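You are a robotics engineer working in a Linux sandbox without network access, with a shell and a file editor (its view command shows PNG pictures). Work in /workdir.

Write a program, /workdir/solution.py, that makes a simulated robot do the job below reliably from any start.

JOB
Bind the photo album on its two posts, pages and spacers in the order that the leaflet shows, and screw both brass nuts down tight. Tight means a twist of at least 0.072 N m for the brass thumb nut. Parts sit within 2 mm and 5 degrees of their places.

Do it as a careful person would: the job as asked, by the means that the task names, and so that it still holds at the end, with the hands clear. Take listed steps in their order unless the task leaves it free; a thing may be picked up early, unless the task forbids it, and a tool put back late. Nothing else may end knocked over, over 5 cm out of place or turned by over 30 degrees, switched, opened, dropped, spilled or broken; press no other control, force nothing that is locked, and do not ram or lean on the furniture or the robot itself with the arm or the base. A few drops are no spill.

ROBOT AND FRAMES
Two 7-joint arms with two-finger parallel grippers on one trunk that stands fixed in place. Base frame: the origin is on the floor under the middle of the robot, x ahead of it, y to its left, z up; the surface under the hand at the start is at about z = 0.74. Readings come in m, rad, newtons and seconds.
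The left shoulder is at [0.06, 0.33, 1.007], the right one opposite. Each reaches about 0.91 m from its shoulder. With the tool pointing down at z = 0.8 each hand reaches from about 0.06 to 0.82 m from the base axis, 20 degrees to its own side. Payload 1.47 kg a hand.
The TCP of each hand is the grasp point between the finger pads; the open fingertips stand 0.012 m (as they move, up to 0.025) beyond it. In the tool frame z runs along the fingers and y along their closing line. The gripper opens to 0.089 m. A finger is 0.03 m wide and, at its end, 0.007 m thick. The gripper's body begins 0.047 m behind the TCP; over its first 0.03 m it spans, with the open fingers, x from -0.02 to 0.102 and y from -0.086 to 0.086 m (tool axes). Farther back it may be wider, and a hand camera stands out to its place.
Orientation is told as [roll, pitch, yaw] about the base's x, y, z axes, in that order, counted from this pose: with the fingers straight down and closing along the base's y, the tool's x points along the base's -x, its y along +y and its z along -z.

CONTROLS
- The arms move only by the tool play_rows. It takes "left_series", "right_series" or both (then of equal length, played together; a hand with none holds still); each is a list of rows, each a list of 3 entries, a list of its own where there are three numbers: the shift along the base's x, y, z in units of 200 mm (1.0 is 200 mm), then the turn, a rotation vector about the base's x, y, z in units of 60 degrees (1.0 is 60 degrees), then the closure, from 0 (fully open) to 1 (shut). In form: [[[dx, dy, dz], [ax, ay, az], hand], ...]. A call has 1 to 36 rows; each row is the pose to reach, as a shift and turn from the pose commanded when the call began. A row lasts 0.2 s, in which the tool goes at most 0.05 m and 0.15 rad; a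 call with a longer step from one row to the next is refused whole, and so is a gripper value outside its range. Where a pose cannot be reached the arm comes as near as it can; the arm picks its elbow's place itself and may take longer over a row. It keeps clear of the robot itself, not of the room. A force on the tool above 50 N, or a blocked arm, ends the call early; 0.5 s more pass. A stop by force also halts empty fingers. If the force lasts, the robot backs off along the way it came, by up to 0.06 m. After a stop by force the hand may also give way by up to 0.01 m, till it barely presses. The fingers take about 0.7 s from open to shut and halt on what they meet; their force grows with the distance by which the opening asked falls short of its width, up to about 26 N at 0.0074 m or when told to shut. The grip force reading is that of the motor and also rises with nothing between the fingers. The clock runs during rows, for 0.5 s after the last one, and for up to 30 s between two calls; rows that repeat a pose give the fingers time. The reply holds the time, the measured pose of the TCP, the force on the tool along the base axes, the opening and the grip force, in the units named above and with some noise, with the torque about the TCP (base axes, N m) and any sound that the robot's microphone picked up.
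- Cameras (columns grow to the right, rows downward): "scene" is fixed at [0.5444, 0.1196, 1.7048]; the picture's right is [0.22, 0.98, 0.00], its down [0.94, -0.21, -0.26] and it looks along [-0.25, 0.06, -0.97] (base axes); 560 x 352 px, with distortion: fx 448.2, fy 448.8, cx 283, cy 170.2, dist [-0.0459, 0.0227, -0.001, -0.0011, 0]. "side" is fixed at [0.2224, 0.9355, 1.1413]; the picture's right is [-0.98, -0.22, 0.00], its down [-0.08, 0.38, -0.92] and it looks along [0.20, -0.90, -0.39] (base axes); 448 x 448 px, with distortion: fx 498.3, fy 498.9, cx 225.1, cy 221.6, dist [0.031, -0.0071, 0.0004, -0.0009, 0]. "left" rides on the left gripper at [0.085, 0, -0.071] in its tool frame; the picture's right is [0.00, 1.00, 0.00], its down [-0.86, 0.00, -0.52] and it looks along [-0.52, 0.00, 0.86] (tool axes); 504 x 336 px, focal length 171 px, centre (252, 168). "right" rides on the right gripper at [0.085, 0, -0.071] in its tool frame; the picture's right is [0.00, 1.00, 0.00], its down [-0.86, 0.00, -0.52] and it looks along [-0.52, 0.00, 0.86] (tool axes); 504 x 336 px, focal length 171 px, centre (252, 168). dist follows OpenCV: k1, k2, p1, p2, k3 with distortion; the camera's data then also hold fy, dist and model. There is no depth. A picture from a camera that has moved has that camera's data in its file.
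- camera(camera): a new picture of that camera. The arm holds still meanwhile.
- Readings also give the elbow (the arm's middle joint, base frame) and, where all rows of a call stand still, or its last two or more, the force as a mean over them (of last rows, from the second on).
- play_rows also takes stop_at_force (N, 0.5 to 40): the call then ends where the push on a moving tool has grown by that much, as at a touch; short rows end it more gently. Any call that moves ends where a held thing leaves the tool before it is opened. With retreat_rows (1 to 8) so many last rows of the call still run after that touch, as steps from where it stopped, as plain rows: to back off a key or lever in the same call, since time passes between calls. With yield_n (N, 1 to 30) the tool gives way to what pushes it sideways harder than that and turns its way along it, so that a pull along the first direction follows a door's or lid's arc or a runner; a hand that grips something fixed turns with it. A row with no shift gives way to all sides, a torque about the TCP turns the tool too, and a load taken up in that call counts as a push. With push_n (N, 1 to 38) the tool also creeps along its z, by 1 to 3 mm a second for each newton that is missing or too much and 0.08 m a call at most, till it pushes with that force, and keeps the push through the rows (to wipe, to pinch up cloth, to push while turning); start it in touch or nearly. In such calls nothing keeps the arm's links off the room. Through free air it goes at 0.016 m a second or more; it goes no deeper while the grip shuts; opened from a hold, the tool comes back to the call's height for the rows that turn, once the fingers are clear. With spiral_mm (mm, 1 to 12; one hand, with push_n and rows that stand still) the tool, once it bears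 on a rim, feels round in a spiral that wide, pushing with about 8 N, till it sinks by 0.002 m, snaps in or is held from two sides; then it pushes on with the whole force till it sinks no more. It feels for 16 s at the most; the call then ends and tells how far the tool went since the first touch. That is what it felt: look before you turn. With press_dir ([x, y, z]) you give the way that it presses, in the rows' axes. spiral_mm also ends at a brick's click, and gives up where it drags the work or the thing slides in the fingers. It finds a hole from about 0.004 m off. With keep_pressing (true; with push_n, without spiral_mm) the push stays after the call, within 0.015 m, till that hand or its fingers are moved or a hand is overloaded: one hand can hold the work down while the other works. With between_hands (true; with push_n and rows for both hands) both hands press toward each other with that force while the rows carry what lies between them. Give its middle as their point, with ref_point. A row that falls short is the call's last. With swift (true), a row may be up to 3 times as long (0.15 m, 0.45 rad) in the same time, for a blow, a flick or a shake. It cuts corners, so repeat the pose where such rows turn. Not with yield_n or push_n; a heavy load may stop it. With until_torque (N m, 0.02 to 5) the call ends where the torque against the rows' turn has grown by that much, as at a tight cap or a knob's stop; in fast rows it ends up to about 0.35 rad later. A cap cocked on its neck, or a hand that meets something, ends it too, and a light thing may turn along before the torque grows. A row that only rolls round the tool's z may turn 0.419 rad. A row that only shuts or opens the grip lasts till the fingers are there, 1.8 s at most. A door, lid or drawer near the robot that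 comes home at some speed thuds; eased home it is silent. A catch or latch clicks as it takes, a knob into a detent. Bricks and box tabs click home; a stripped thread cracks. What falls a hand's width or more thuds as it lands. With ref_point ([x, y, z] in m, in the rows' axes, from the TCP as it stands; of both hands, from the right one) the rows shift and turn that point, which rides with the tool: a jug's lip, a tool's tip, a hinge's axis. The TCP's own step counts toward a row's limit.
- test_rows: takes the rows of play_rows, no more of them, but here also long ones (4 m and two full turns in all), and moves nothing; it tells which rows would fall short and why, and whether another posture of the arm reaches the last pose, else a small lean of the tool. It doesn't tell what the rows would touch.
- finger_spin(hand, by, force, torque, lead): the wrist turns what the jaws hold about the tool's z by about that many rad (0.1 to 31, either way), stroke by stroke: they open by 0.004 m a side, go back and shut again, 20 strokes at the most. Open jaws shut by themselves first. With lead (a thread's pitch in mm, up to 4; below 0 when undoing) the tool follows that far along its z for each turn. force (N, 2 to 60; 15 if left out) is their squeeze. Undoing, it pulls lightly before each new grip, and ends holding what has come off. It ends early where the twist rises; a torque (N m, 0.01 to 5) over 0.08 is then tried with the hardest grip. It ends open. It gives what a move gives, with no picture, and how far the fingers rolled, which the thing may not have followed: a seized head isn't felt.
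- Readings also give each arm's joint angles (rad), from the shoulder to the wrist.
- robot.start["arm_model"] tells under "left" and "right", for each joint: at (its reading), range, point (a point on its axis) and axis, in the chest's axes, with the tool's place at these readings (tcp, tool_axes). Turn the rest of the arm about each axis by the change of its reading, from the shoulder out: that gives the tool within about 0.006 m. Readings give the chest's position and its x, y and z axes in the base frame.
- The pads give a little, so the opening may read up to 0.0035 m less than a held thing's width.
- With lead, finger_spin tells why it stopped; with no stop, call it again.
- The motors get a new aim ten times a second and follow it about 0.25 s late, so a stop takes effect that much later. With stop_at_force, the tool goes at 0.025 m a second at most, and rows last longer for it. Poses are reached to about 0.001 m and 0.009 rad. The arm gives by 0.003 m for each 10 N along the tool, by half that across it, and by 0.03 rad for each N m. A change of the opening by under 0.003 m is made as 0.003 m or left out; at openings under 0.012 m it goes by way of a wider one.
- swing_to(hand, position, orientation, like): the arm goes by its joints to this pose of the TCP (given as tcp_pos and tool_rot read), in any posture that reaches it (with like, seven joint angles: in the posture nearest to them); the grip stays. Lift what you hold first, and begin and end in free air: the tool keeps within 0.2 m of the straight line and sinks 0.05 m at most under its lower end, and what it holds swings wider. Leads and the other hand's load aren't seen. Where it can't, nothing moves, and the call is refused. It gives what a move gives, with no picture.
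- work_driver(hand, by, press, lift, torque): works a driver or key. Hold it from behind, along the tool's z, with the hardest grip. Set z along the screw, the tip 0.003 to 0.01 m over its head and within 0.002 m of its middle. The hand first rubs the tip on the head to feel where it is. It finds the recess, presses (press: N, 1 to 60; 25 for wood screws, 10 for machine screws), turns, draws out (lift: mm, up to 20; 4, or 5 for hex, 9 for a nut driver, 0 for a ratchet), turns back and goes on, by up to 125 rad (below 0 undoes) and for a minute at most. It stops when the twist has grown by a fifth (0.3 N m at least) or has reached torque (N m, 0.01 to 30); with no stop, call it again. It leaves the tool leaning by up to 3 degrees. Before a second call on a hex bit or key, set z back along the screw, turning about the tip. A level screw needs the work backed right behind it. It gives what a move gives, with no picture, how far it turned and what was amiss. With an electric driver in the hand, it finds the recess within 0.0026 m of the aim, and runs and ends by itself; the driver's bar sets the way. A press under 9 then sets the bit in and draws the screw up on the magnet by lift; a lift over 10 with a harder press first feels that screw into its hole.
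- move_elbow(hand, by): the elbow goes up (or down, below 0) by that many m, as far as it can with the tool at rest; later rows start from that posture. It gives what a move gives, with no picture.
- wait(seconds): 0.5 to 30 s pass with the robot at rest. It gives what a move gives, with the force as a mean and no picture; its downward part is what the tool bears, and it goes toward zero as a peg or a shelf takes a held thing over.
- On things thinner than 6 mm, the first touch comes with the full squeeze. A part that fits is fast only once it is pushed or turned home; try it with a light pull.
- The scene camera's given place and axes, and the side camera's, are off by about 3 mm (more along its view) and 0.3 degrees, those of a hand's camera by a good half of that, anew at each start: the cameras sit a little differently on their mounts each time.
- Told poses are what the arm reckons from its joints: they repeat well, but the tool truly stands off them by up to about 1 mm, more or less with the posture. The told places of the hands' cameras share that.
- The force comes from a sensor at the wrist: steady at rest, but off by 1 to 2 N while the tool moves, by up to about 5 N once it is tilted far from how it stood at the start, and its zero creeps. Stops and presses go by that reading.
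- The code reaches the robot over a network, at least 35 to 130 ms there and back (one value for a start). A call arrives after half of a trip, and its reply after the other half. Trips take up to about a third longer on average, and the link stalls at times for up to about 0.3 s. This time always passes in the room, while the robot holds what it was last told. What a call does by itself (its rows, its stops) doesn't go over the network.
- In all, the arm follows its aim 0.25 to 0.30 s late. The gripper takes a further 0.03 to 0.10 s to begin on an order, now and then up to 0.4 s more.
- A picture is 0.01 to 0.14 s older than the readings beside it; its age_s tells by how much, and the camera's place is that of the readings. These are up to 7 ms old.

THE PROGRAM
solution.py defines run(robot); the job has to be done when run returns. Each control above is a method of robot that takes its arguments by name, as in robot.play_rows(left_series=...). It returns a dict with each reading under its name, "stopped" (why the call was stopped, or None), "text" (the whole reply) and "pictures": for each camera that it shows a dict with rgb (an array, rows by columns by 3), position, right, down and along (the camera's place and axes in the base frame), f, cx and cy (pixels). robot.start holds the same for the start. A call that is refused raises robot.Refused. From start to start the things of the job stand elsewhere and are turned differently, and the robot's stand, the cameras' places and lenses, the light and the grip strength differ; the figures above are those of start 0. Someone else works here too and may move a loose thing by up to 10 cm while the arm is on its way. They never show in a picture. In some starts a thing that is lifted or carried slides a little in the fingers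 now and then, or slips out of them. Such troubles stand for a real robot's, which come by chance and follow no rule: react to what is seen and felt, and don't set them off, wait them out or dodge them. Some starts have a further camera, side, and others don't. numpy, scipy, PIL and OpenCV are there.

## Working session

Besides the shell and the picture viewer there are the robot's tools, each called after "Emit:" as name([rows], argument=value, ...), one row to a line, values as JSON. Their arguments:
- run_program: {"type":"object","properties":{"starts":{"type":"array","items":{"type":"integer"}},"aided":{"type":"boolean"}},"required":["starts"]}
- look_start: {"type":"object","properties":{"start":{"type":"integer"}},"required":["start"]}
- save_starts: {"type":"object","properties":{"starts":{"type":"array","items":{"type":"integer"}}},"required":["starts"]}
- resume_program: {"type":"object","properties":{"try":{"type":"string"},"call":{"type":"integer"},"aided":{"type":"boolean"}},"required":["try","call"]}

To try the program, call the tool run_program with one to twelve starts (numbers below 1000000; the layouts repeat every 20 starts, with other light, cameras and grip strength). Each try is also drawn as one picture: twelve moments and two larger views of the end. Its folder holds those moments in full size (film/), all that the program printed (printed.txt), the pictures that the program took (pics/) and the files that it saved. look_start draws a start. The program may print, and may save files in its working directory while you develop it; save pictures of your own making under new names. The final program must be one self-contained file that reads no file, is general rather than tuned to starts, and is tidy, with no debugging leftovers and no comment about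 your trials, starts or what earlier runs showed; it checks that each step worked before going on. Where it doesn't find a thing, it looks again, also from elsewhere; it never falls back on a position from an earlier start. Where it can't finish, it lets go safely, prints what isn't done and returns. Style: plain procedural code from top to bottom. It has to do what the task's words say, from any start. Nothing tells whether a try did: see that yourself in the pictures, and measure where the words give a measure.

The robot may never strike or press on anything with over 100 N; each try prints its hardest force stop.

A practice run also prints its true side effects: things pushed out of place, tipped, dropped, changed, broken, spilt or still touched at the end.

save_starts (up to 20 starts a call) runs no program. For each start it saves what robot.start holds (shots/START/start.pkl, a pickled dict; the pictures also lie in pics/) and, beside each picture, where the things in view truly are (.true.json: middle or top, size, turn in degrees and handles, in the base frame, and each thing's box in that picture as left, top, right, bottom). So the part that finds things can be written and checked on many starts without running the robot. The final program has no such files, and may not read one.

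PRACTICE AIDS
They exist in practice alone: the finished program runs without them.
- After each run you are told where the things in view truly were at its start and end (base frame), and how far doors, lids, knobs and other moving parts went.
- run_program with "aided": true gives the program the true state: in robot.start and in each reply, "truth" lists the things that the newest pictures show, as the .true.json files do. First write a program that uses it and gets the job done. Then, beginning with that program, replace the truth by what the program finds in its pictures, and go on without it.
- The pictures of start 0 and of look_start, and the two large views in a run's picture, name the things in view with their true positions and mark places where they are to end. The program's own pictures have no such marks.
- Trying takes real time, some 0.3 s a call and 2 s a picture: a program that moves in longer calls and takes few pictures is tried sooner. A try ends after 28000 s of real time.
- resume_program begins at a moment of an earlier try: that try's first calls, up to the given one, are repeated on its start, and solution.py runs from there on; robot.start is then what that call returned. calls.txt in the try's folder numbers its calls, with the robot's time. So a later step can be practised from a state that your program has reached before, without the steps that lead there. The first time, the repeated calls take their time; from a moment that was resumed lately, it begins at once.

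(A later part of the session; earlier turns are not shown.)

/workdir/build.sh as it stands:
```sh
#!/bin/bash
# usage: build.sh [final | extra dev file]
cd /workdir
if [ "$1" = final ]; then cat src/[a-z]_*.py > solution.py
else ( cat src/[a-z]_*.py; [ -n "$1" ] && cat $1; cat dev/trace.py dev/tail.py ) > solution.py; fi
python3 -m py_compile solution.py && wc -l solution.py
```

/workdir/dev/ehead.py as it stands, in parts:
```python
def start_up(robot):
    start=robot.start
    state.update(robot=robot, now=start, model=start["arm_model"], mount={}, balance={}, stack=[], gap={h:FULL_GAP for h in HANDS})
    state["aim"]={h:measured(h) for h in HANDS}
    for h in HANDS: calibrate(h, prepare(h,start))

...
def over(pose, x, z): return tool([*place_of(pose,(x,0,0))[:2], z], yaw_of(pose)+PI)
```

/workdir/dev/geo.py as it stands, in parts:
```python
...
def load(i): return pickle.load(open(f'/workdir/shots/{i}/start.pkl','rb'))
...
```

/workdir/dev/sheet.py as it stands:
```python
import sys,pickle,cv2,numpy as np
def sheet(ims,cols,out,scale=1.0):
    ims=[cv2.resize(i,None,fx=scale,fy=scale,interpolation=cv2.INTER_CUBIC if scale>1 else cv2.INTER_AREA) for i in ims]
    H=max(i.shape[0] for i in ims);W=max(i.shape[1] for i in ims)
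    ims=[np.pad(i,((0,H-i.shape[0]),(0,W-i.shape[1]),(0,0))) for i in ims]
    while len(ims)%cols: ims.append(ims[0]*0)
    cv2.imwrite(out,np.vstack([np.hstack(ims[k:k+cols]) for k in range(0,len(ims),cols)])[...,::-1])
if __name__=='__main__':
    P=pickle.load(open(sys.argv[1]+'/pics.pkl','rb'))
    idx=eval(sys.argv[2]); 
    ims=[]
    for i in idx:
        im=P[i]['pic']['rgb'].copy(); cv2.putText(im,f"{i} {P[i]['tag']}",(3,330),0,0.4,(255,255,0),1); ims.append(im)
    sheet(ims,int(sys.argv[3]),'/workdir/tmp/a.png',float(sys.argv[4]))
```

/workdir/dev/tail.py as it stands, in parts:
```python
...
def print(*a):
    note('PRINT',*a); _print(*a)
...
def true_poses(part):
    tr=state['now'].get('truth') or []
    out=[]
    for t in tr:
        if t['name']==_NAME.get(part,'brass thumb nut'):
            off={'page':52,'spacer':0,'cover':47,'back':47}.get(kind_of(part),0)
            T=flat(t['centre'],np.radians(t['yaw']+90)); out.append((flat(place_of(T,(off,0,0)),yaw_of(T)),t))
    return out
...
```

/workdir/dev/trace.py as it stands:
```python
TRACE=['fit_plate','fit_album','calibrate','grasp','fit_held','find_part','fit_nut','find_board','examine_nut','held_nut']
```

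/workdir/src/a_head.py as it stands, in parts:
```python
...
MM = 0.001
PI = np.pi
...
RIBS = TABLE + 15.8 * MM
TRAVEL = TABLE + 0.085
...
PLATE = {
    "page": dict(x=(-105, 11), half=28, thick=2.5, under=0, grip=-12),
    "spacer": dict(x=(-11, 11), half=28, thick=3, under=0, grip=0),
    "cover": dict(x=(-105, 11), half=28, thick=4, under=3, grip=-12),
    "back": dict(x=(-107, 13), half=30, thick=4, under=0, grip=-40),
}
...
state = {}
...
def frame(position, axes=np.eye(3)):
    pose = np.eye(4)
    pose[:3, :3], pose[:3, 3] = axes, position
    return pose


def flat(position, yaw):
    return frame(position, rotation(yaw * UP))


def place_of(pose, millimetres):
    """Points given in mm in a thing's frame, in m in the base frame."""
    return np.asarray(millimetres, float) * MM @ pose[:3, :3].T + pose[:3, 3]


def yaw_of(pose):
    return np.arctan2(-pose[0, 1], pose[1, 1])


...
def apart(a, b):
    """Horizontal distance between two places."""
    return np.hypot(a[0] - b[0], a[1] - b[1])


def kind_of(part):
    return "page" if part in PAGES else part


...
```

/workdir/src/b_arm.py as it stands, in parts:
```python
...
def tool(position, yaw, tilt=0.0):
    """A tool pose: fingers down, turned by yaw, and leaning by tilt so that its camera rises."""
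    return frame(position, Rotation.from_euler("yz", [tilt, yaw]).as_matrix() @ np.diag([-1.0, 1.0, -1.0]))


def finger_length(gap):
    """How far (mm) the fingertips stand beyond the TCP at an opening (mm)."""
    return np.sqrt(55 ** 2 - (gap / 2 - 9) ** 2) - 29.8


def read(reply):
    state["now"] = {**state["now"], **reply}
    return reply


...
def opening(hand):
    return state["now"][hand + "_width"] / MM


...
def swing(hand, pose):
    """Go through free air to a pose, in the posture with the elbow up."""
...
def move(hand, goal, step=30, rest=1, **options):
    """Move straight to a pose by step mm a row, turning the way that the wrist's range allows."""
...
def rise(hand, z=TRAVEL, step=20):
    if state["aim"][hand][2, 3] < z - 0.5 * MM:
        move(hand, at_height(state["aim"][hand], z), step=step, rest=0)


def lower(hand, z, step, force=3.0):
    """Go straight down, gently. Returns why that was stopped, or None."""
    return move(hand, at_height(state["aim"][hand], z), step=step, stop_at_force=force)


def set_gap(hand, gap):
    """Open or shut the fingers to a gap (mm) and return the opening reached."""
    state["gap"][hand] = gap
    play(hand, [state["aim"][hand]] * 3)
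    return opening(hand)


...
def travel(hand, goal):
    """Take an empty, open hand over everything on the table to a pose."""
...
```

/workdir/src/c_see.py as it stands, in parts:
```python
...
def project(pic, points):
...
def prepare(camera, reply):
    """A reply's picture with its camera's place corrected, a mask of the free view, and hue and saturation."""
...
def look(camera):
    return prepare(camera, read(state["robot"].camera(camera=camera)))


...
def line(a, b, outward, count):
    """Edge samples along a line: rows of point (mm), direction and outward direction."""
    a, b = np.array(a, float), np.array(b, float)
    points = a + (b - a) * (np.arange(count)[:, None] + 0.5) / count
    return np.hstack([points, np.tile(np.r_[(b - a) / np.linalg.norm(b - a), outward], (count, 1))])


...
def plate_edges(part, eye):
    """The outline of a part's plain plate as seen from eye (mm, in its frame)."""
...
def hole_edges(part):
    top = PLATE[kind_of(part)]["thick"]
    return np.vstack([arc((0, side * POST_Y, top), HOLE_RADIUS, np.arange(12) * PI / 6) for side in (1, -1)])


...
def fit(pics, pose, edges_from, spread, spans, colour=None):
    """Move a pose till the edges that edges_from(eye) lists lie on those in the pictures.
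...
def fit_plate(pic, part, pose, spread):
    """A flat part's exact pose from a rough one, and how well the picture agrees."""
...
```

```bash
cd /workdir && cat > dev/off.py <<'EOF'
"""offline harness: exec src, load recorded pictures"""
import sys,glob,pickle,time,os
sys.path.insert(0,'/workdir/dev')
for f in sorted(glob.glob('/workdir/src/[a-z]_*.py')): exec(compile(open(f).read(),f,'exec'))
from sheet import sheet
np.set_printoptions(precision=2,suppress=True,linewidth=200)
NAME={'blue':'lake page','red':'poppies page','orange':'sunset page','green':'daisies page','spacer':'spacer strip','cover':'album cover','back':'album back'}
_c={}
def rec(run):
    if run not in _c:
        if len(_c)>3: _c.clear()
        _c[run]=pickle.load(open(f'/workdir/runs/{run}/pics.pkl','rb'))
    return _c[run]
def get(run,k):
    P=rec(run)[k]
    state.update(now=P['state'],mount=P['mount'],balance=dict(P['balance']),album=P.get('album'),stack=P.get('stack'))
    return prepare(P['cam'],{'pictures':{P['cam']:P['pic']}})
def tposes(part):
    out=[]
    for t in state['now'].get('truth') or []:
        if t['name']==NAME.get(part,'brass thumb nut'):
            off={'page':52,'spacer':0,'cover':47,'back':47}.get(kind_of(part),0)
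            T=flat(t['centre'],np.radians(t['yaw']+90)); out.append((flat(place_of(T,(off,0,0)),yaw_of(T)),t))
    return out
def crop(pic,box,s=5,marks=(),gain=1.0):
    x0,y0,x1,y1=[int(v) for v in box]
    im=cv2.copyMakeBorder(pic['rgb'],200,200,200,200,cv2.BORDER_CONSTANT)[y0+200:y1+200,x0+200:x1+200]
    im=np.uint8(np.clip(255*(im/255.)**(1/gain),0,255))
    im=cv2.resize(im,None,fx=s,fy=s,interpolation=cv2.INTER_CUBIC)
    for pts,col in marks:
        for p in project(pic,pts).reshape(-1,2):
            cv2.circle(im,(int(((p[0]-x0+0.5)*s-0.5)*16),int(((p[1]-y0+0.5)*s-0.5)*16)),14,col,-1,cv2.LINE_AA,4)
    return im
def around(pic,point,w,h):
    c=project(pic,point); return (c[0]-w/2,c[1]-h/2,c[0]-w/2+w,c[1]-h/2+h)
def show(p): return f"{(p[:3,3]*1e3).round(1).tolist()} yaw {np.degrees(yaw_of(p)):.1f} roll {np.degrees(p[2,1]):.1f} pitch {np.degrees(-p[2,0]):.1f}"
def eye_of(pic,pose): return place_of(np.linalg.inv(pose),pic['position']/MM)/MM
EOF
grep PIC runs/009_start4/log.txt | awk '{print $1,$NF}' | tr '\n' ' '; cat > tmp/z.py <<'EOF'
exec(open('/workdir/dev/off.py').read())
ims=[]
for run,ks in (('009_start4',(7,9,13,15,25,27)),('009_start2',(7,9,13,15))):
    for k in ks:
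        pic=get(run,k); ims.append(crop(pic,(192,130,312,240),4,gain=1.6))
sheet(ims,4,'tmp/a.png')
EOF
python3 tmp/z.py
```

```text
3 PIC0 4 PIC1 5 PIC2 9 PIC3 16 PIC4 22 PIC5 25 PIC6 31 PIC7 35 PIC8 37 PIC9 41 PIC10 44 PIC11 48 PIC12 54 PIC13 58 PIC14 60 PIC15 64 PIC16 67 PIC17 71 PIC18 77 PIC19 81 PIC20 83 PIC21 87 PIC22 90 PIC23 94 PIC24 100 PIC25 104 PIC26 106 PIC27 109 PIC28 113 PIC29 117 PIC30 121 PIC31 125 PIC32 
```

View /workdir/tmp/a.png

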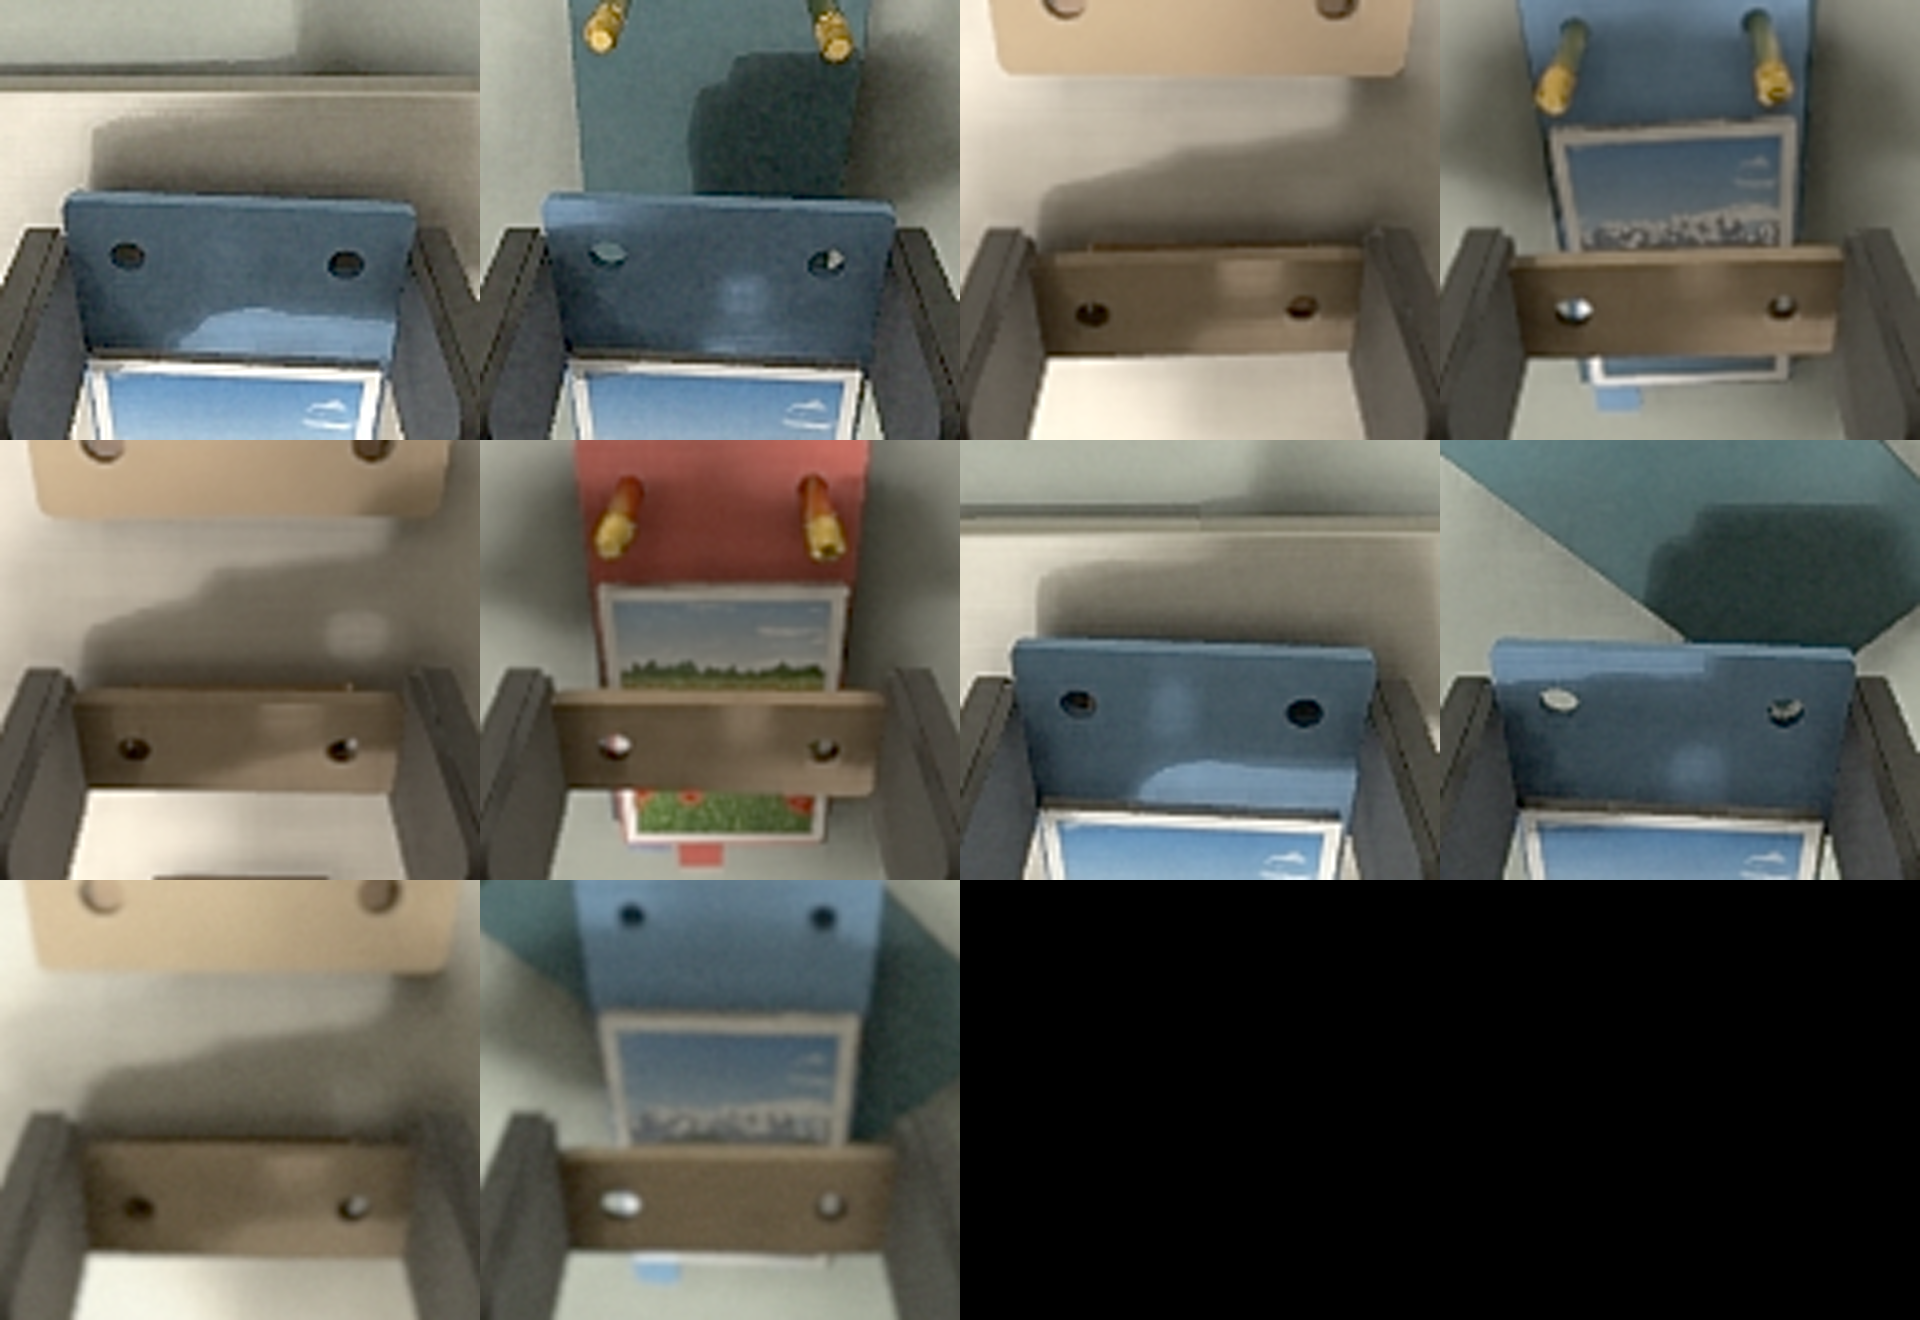

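```bash
cd /workdir && cat dev/ehead.py > dev/e2.py && cat >> dev/e2.py <<'EOF'

def run(robot):
    start_up(robot)
    for h,y in (('left',0.32),('right',-0.12)):
        swing(h, tool([0.47,y,0.98],PI,0.35))
    look('scene')
    T={p:[q[0] for q in true_poses(p)] for p in _NAME}
    for part,h,depth,stages in (('blue','left',2,(59,48)),('red','left',4.5,(48,)),('orange','left',4.5,(59,48)),('green','left',6,(59,53,48)),('spacer','right',2,(59,48)),('spacer','right',4.5,(48,)),('spacer','right',4.5,(59,54,48)),('cover','right',4.5,(59,48))):
        plate=PLATE[kind_of(part)]
        pose=T[part].pop(); pose[2,3]=RIBS
        if part=='spacer' and abs(yaw_of(pose))>2: pose=pose@flat([0,0,0],PI)
        travel(h, over(pose,plate['grip'],TRAVEL))
        state['gap'][h]=66
        move(h, over(pose,plate['grip']-25,0.80),rest=2)
        pose,q=fit_plate(look(h),part,pose,(4,4,2,0,0,5))
        def tru():
            t=min(true_poses(part),key=lambda q: apart(q[0][:3,3],pose[:3,3]))[1]; return t['centre'],t['yaw'],t['tilt']
        t0=tru()
        z=RIBS-depth*MM+finger_length(56)*MM
        move(h, over(pose,plate['grip'],0.80)); lower(h,z,3)
        out=[]
        for g in stages:
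            w=set_gap(h,g); look(h); out.append((round(w,1),state['now'][h+'_grasp_force'],tru()))
        rise(h,z+0.02); look(h); out.append(tru())
        print(part,depth,t0,out)
        lower(h,z,3); set_gap(h,66); rise(h)
EOF
./build.sh dev/e2.py
```

```text
697 solution.py
```

Emit:
run_program(starts=[4], aided=true)

```text
start 4: the program ran to its end; ended at 146 s after 124 calls; force stops 0; side effects: none; picture: runs/010_start4/film.png
truly, at the start (base frame, m): album back middle [0.567, 0.129, 0.76], turned -54.0 degrees; lake page middle [0.603, 0.28, 0.759], turned -90.0 degrees; spacer strip middle [0.644, -0.026, 0.757], turned -91.0 degrees; poppies page middle [0.467, 0.39, 0.759], turned -90.0 degrees; spacer strip middle [0.589, -0.026, 0.757], turned -91.0 degrees; sunset page middle [0.603, 0.39, 0.759], turned -90.0 degrees; spacer strip middle [0.534, -0.025, 0.757], turned -91.0 degrees; daisies page middle [0.467, 0.28, 0.759], turned -90.0 degrees; album cover middle [0.598, -0.141, 0.756], turned -91.0 degrees; brass thumb nut middle [0.403, -0.121, 0.747], turned -81.0 degrees; brass thumb nut middle [0.475, -0.07, 0.754], turned -179.0 degrees; album cover board middle [0.554, -0.086, 0.748], turned -91.0 degrees; album page board middle [0.54, 0.335, 0.748], turned -90.0 degrees; cardboard base middle [0.55, -0.3, 0.745], turned 95.0 degrees; photo album leaflet middle [0.855, 0.218, 0.873], turned -103.0 degrees
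truly, at the end (base frame, m): album back middle [0.567, 0.129, 0.76], turned -54.0 degrees; lake page middle [0.603, 0.28, 0.759], turned -90.0 degrees; spacer strip middle [0.644, -0.027, 0.757], turned -91.0 degrees; poppies page middle [0.466, 0.39, 0.759], turned -91.0 degrees; spacer strip middle [0.589, -0.027, 0.757], turned -91.0 degrees; sunset page middle [0.603, 0.39, 0.759], turned -91.0 degrees; spacer strip middle [0.535, -0.025, 0.757], turned -92.0 degrees; daisies page middle [0.466, 0.28, 0.759], turned -91.0 degrees; album cover middle [0.598, -0.141, 0.756], turned -90.0 degrees; brass thumb nut middle [0.403, -0.121, 0.747], turned -81.0 degrees; brass thumb nut middle [0.475, -0.07, 0.754], turned -179.0 degrees; album cover board middle [0.554, -0.086, 0.748], turned -91.0 degrees; cardboard base middle [0.55, -0.3, 0.745], turned 95.0 degrees; album page board middle [0.54, 0.335, 0.748], turned -90.0 degrees; photo album leaflet middle [0.855, 0.218, 0.873], turned -103.0 degrees
blue 2 ([0.603, 0.28, 0.759], -90.0, 0) [(58.7, 0.1, ([0.603, 0.28, 0.759], -90.0, 0)), (56.1, 27.5, ([0.603, 0.28, 0.759], -90.0, 1)), ([0.602, 0.28, 0.779], -90.0, 1)]
red 4.5 ([0.467, 0.39, 0.759], -90.0, 0) [(56.3, 27.1, ([0.466, 0.39, 0.759], -91.0, 2)), ([0.466, 0.39, 0.779], -91.0, 2)]
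orange 4.5 ([0.603, 0.39, 0.759], -90.0, 0) [(58.7, 0.1, ([0.603, 0.39, 0.759], -90.0, 0)), (56.1, 27.4, ([0.603, 0.39, 0.759], -91.0, 0)), ([0.603, 0.389, 0.779], -91.0, 0)]
green 6 ([0.467, 0.28, 0.759], -90.0, 0) [(58.7, 0.1, ([0.467, 0.28, 0.759], -90.0, 0)), (56.1, 18.5, ([0.467, 0.28, 0.759], -91.0, 1)), (56.1, 27.6, ([0.467, 0.28, 0.759], -91.0, 1)), ([0.466, 0.28, 0.779], -91.0, 1)]
spacer 2 ([0.534, -0.025, 0.757], -91.0, 0) [(58.7, 0.0, ([0.534, -0.025, 0.757], -91.0, 0)), (56.1, 27.7, ([0.535, -0.025, 0.758], -92.0, 3)), ([0.534, -0.025, 0.778], -92.0, 3)]
spacer 4.5 ([0.589, -0.026, 0.757], -91.0, 0) [(56.1, 19.8, ([0.589, -0.027, 0.759], -91.0, 5)), ([0.589, -0.027, 0.779], -91.0, 5)]
spacer 4.5 ([0.644, -0.026, 0.757], -91.0, 0) [(58.7, 0.0, ([0.644, -0.026, 0.757], -91.0, 0)), (56.1, 18.2, ([0.644, -0.027, 0.758], -91.0, 2)), (56.1, 27.1, ([0.644, -0.027, 0.758], -91.0, 2)), ([0.644, -0.027, 0.778], -91.0, 2)]
cover 4.5 ([0.598, -0.141, 0.756], -91.0, 0) [(58.7, 0.1, ([0.598, -0.141, 0.756], -91.0, 0)), (56.1, 28.0, ([0.598, -0.141, 0.757], -90.0, 1)), ([0.598, -0.141, 0.777], -90.0, 1)]
clock 146 cpu 1 pics 33
```

```bash
cd /workdir && cat runs/010_start4/printed.txt; grep STOP runs/010_start4/log.txt | cut -c1-200
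```

```text
blue 2 ([0.603, 0.28, 0.759], -90.0, 0) [(58.7, 0.1, ([0.603, 0.28, 0.759], -90.0, 0)), (56.1, 27.5, ([0.603, 0.28, 0.759], -90.0, 1)), ([0.602, 0.28, 0.779], -90.0, 1)]
red 4.5 ([0.467, 0.39, 0.759], -90.0, 0) [(56.3, 27.1, ([0.466, 0.39, 0.759], -91.0, 2)), ([0.466, 0.39, 0.779], -91.0, 2)]
orange 4.5 ([0.603, 0.39, 0.759], -90.0, 0) [(58.7, 0.1, ([0.603, 0.39, 0.759], -90.0, 0)), (56.1, 27.4, ([0.603, 0.39, 0.759], -91.0, 0)), ([0.603, 0.389, 0.779], -91.0, 0)]
green 6 ([0.467, 0.28, 0.759], -90.0, 0) [(58.7, 0.1, ([0.467, 0.28, 0.759], -90.0, 0)), (56.1, 18.5, ([0.467, 0.28, 0.759], -91.0, 1)), (56.1, 27.6, ([0.467, 0.28, 0.759], -91.0, 1)), ([0.466, 0.28, 0.779], -91.0, 1)]
spacer 2 ([0.534, -0.025, 0.757], -91.0, 0) [(58.7, 0.0, ([0.534, -0.025, 0.757], -91.0, 0)), (56.1, 27.7, ([0.535, -0.025, 0.758], -92.0, 3)), ([0.534, -0.025, 0.778], -92.0, 3)]
spacer 4.5 ([0.589, -0.026, 0.757], -91.0, 0) [(56.1, 19.8, ([0.589, -0.027, 0.759], -91.0, 5)), ([0.589, -0.027, 0.779], -91.0, 5)]
spacer 4.5 ([0.644, -0.026, 0.757], -91.0, 0) [(58.7, 0.0, ([0.644, -0.026, 0.757], -91.0, 0)), (56.1, 18.2, ([0.644, -0.027, 0.758], -91.0, 2)), (56.1, 27.1, ([0.644, -0.027, 0.758], -91.0, 2)), ([0.644, -0.027, 0.778], -91.0, 2)]
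cover 4.5 ([0.598, -0.141, 0.756], -91.0, 0) [(58.7, 0.1, ([0.598, -0.141, 0.756], -91.0, 0)), (56.1, 28.0, ([0.598, -0.141, 0.757], -90.0, 1)), ([0.598, -0.141, 0.777], -90.0, 1)]
clock 146 cpu 1 pics 33
29 t40.3 play_rows move<lower {'stop_at_force': 3.0} L p[506.5, 388.9, 773.4] r[-0.004, 0.0, -3.141] F[0.4, -0.3, -0.3] T[0.05, 0.05, -0.01] w56.3 g27.4 j3=-0.03 j7=-0.14 STOP:stopped in row 8 (left h
61 t75.1 play_rows move<lower {'stop_at_force': 3.0} L p[506.2, 278.9, 771.5] r[-0.006, -0.001, 3.137] F[0.4, 0.0, -0.1] T[0.0, 0.05, 0.0] w56.1 g27.2 j3=0.03 j7=0.13 STOP:stopped in row 8 (left hand)
```

```bash
cd /workdir && cat > tmp/z.py <<'EOF'
exec(open('/workdir/dev/off.py').read())
run='010_start4'; P=rec(run)
k=1; ims=[]
for part,n in (('blue',2),('red',1),('orange',2),('green',3),('spacer',2),('spacer',1),('spacer',3),('cover',2)):
    pic=get(run,k); k+=1
    T=min(tposes(part),key=lambda q: apart(q[0][:3,3],pic['tool'][:3,3]+[0.025,0,0]))[0]; T[2,3]=RIBS
    pre,q=fit_plate(pic,part,T,(4,4,2,0,0,5)); print(part,'pre',show(pre),round(q,2),'true',show(T))
    for j in range(n+1):
        pic=get(run,k); k+=1
        if opening(pic['camera'])>57.5: continue
        if j<n: base=np.linalg.inv(pic['tool'])@pre
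        t=min(tposes(part),key=lambda q: apart(q[0][:3,3],pic['tool'][:3,3]))
        hold=frame([base[0,3],0,base[2,3]],np.diag([1.,-1,-1]))
        for sp in ((3,0.2,3,3,2,0.3),(0.6,0.2,1.5,3,2,0.3)):
            p,q=fit([pic],pic['tool']@hold,lambda eye: np.vstack([plate_edges(part,eye),hole_edges(part)]),sp,(4,2.5,1.5,1.5))
            print('    ',j,show(np.linalg.inv(pic['tool']@hold)@p),round(q,2),'tilt',t[1]['tilt'])
        if j==n:
            e=np.vstack([plate_edges(part,eye_of(pic,p)),hole_edges(part)])
            ims.append(crop(pic,(192,155,312,235),4,[(place_of(p,e[:,:3]),(255,0,0))],gain=1.6))
sheet(ims,4,'tmp/a.png')
EOF
python3 tmp/z.py
```

```text
blue pre [654.8, 279.1, 755.8] yaw 0.3 roll 0.0 pitch -0.0 1.0 true [655.0, 280.0, 755.8] yaw -0.0 roll 0.0 pitch -0.0
     1 [-0.8, -0.1, -0.9] yaw -0.0 roll -1.4 pitch 0.1 0.89 tilt 1
     1 [-0.1, -0.1, 0.0] yaw -0.0 roll -1.6 pitch -0.2 0.82 tilt 1
     2 [-0.2, -0.0, -0.2] yaw -0.0 roll -1.6 pitch 0.1 0.68 tilt 1
     2 [-0.0, -0.0, -0.0] yaw -0.0 roll -1.6 pitch 0.0 0.66 tilt 1
red pre [518.6, 389.4, 755.7] yaw 0.2 roll -0.0 pitch -0.0 1.0 true [519.0, 390.0, 755.8] yaw -0.0 roll 0.0 pitch -0.0
     0 [-0.1, -0.1, 0.6] yaw -0.0 roll -2.7 pitch 0.2 0.84 tilt 2
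     0 [-0.1, -0.1, 0.6] yaw -0.0 roll -2.7 pitch 0.1 0.84 tilt 2
     1 [-0.4, -0.0, 0.3] yaw -0.0 roll -3.0 pitch 0.0 0.73 tilt 2
     1 [-0.1, -0.0, 0.6] yaw -0.0 roll -3.0 pitch -0.1 0.73 tilt 2
orange pre [654.9, 389.2, 755.7] yaw 0.3 roll 0.0 pitch -0.0 1.0 true [655.0, 390.0, 755.8] yaw -0.0 roll 0.0 pitch -0.0
     1 [0.1, -0.1, 0.3] yaw 0.0 roll -0.6 pitch 0.2 0.98 tilt 0
     1 [0.0, -0.1, 0.2] yaw 0.0 roll -0.6 pitch 0.3 0.98 tilt 0
     2 [-0.7, -0.1, -0.7] yaw -0.0 roll -0.5 pitch -0.3 0.75 tilt 0
     2 [-0.1, -0.1, 0.1] yaw -0.0 roll -0.4 pitch -0.5 0.8 tilt 0
green pre [518.6, 279.2, 755.8] yaw -0.1 roll -0.0 pitch 0.0 0.96 true [519.0, 280.0, 755.8] yaw -0.0 roll 0.0 pitch -0.0
     1 [0.3, -0.1, 0.8] yaw -0.0 roll -1.8 pitch 0.1 0.75 tilt 1
     1 [-0.0, -0.1, 0.4] yaw -0.0 roll -1.8 pitch 0.1 0.75 tilt 1
     2 [-0.0, -0.1, 0.3] yaw -0.0 roll -1.9 pitch 0.2 0.73 tilt 1
     2 [-0.1, -0.1, 0.3] yaw -0.0 roll -1.8 pitch 0.2 0.73 tilt 1
     3 [-0.3, -0.1, 0.1] yaw -0.0 roll -1.8 pitch -0.0 0.7 tilt 1
     3 [-0.1, -0.1, 0.3] yaw -0.0 roll -1.8 pitch -0.1 0.73 tilt 1
spacer pre [533.7, -25.4, 755.7] yaw -0.9 roll 0.0 pitch -0.0 0.91 true [534.0, -25.0, 755.8] yaw -1.0 roll 0.0 pitch -0.0
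     1 [-0.6, 0.1, -0.8] yaw -0.0 roll -0.4 pitch -1.6 1.0 tilt 3
     1 [-0.1, 0.0, -0.3] yaw -0.0 roll -0.4 pitch -1.9 1.0 tilt 3
     2 [-1.2, 0.0, -1.8] yaw -0.0 roll -0.8 pitch -1.3 0.85 tilt 3
     2 [-0.1, 0.0, -0.5] yaw -0.0 roll -0.7 pitch -2.0 0.83 tilt 3
spacer pre [590.5, -26.8, 758.6] yaw -0.4 roll -0.0 pitch 0.0 0.8 true [589.0, -26.0, 755.8] yaw -1.0 roll 0.0 pitch -0.0
     0 [-0.6, 0.0, 0.1] yaw -0.1 roll -5.7 pitch -0.3 0.93 tilt 5
     0 [-0.2, 0.0, 0.6] yaw -0.1 roll -5.7 pitch -0.6 0.93 tilt 5
     1 [1.7, -0.0, 0.3] yaw 0.0 roll -0.7 pitch 1.1 0.45 tilt 5
     1 [0.1, 0.0, -0.7] yaw -0.0 roll -1.3 pitch 0.8 0.28 tilt 5
spacer pre [644.9, -27.0, 757.7] yaw -0.7 roll -0.0 pitch 0.0 0.77 true [644.0, -26.0, 755.8] yaw -1.0 roll 0.0 pitch -0.0
     1 [0.2, 0.1, -0.7] yaw 0.0 roll -0.3 pitch 0.9 0.97 tilt 2
     1 [0.1, 0.1, -0.7] yaw 0.0 roll -0.3 pitch 0.9 0.97 tilt 2
     2 [0.2, 0.1, -0.7] yaw 0.0 roll -0.2 pitch 0.6 0.95 tilt 2
     2 [0.1, 0.1, -0.8] yaw 0.0 roll -0.2 pitch 0.7 0.95 tilt 2
     3 [0.9, 0.0, -0.4] yaw -0.0 roll -0.7 pitch 1.0 0.78 tilt 2
     3 [0.2, 0.0, -1.1] yaw 0.0 roll -0.6 pitch 1.4 0.8 tilt 2
cover pre [642.1, -141.3, 753.9] yaw -0.6 roll -0.0 pitch -0.0 0.78 true [645.0, -141.8, 755.8] yaw -1.0 roll 0.0 pitch -0.0
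     1 [1.7, 0.1, 1.4] yaw -0.0 roll 0.6 pitch 0.1 0.96 tilt 1
     1 [0.8, 0.0, 0.2] yaw -0.1 roll 0.5 pitch 0.5 0.95 tilt 1
     2 [2.2, 0.0, 1.3] yaw -0.0 roll 0.6 pitch 0.1 0.99 tilt 1
     2 [1.0, 0.0, -0.2] yaw -0.0 roll 0.6 pitch 0.7 0.98 tilt 1
```

View /workdir/tmp/a.png

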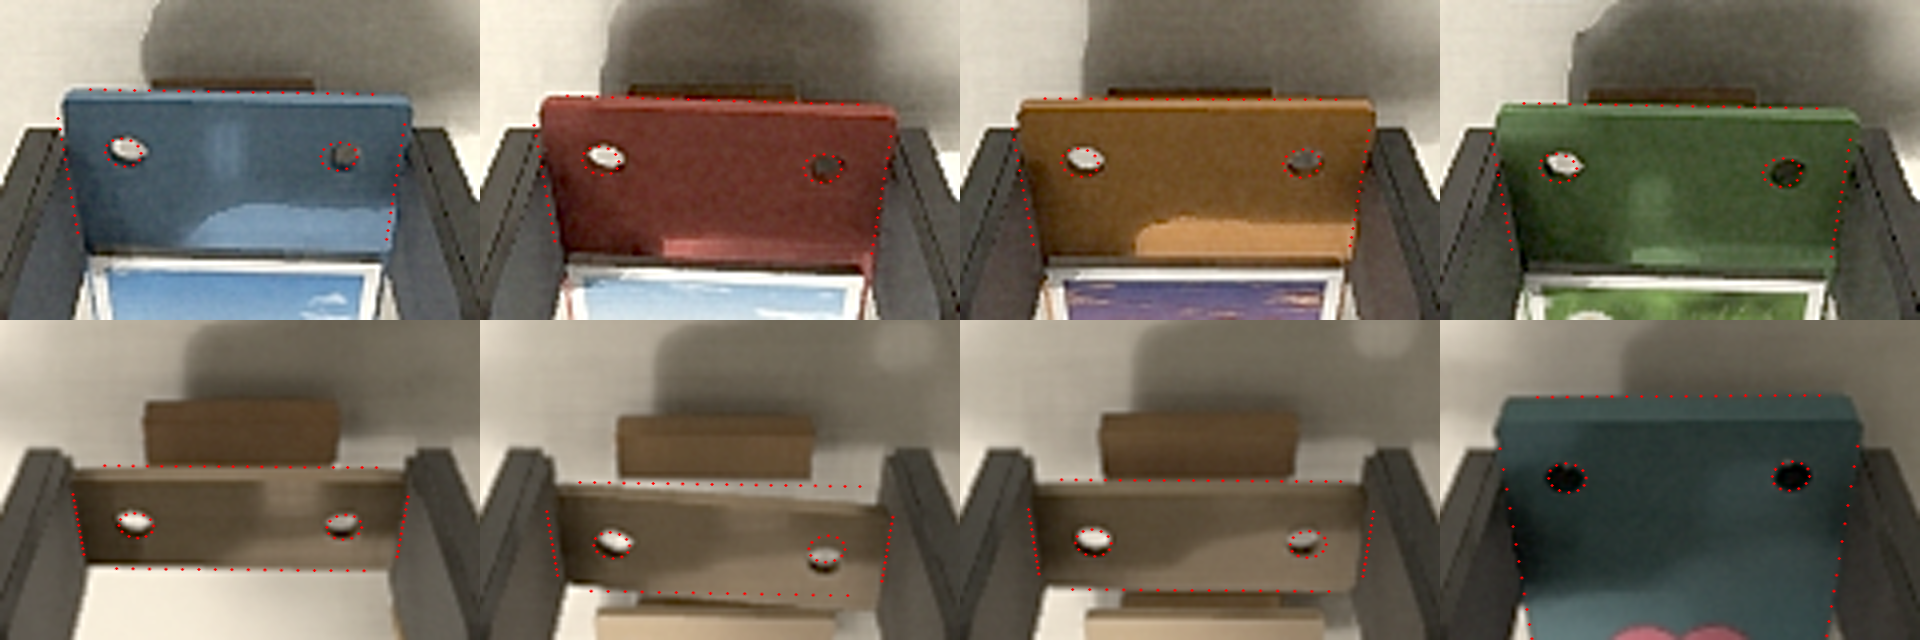

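```bash
cd /workdir && cat > tmp/z.py <<'EOF'
exec(open('/workdir/dev/off.py').read())
run='010_start4'; P=rec(run)
ims=[]
for part,k in (('spacer',17),('spacer',21),('spacer',24),('cover',29)):
    pic=get(run,k)
    T=min(tposes(part),key=lambda q: apart(q[0][:3,3],pic['tool'][:3,3]+[0.025,0,0]))[0]; T[2,3]=RIBS
    p,q=fit([pic],T,lambda eye: hole_edges(part),(3,3,0,0,0,3),(3,2,1.5,1.5)); print(part,show(p),q,show(T))
    pl=PLATE[part]
    e=np.vstack([plate_edges(part,eye_of(pic,p)),hole_edges(part)])
    top=line((11,-26,pl['thick']),(11,26,pl['thick']),(1,0,0),10)
    ims.append(crop(pic,around(pic,place_of(p,(-5,0,0)),110,70),8,[(place_of(p,e[:,:3]),(255,0,0)),(place_of(p,top[:,:3]),(0,255,0))],gain=1.5))
sheet(ims,2,'tmp/a.png')
EOF
python3 tmp/z.py
```

```text
spacer [533.9, -25.3, 755.8] yaw -0.9 roll 0.0 pitch -0.0 1.0 [534.0, -25.0, 755.8] yaw -1.0 roll 0.0 pitch -0.0
spacer [589.0, -25.8, 755.8] yaw -0.7 roll 0.0 pitch -0.0 0.9583333333333334 [589.0, -26.0, 755.8] yaw -1.0 roll 0.0 pitch -0.0
spacer [644.0, -26.3, 755.8] yaw -0.9 roll 0.0 pitch -0.0 0.9583333333333334 [644.0, -26.0, 755.8] yaw -1.0 roll 0.0 pitch -0.0
cover [644.7, -141.3, 755.8] yaw -0.7 roll 0.0 pitch -0.0 1.0 [645.0, -141.8, 755.8] yaw -1.0 roll 0.0 pitch -0.0
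```

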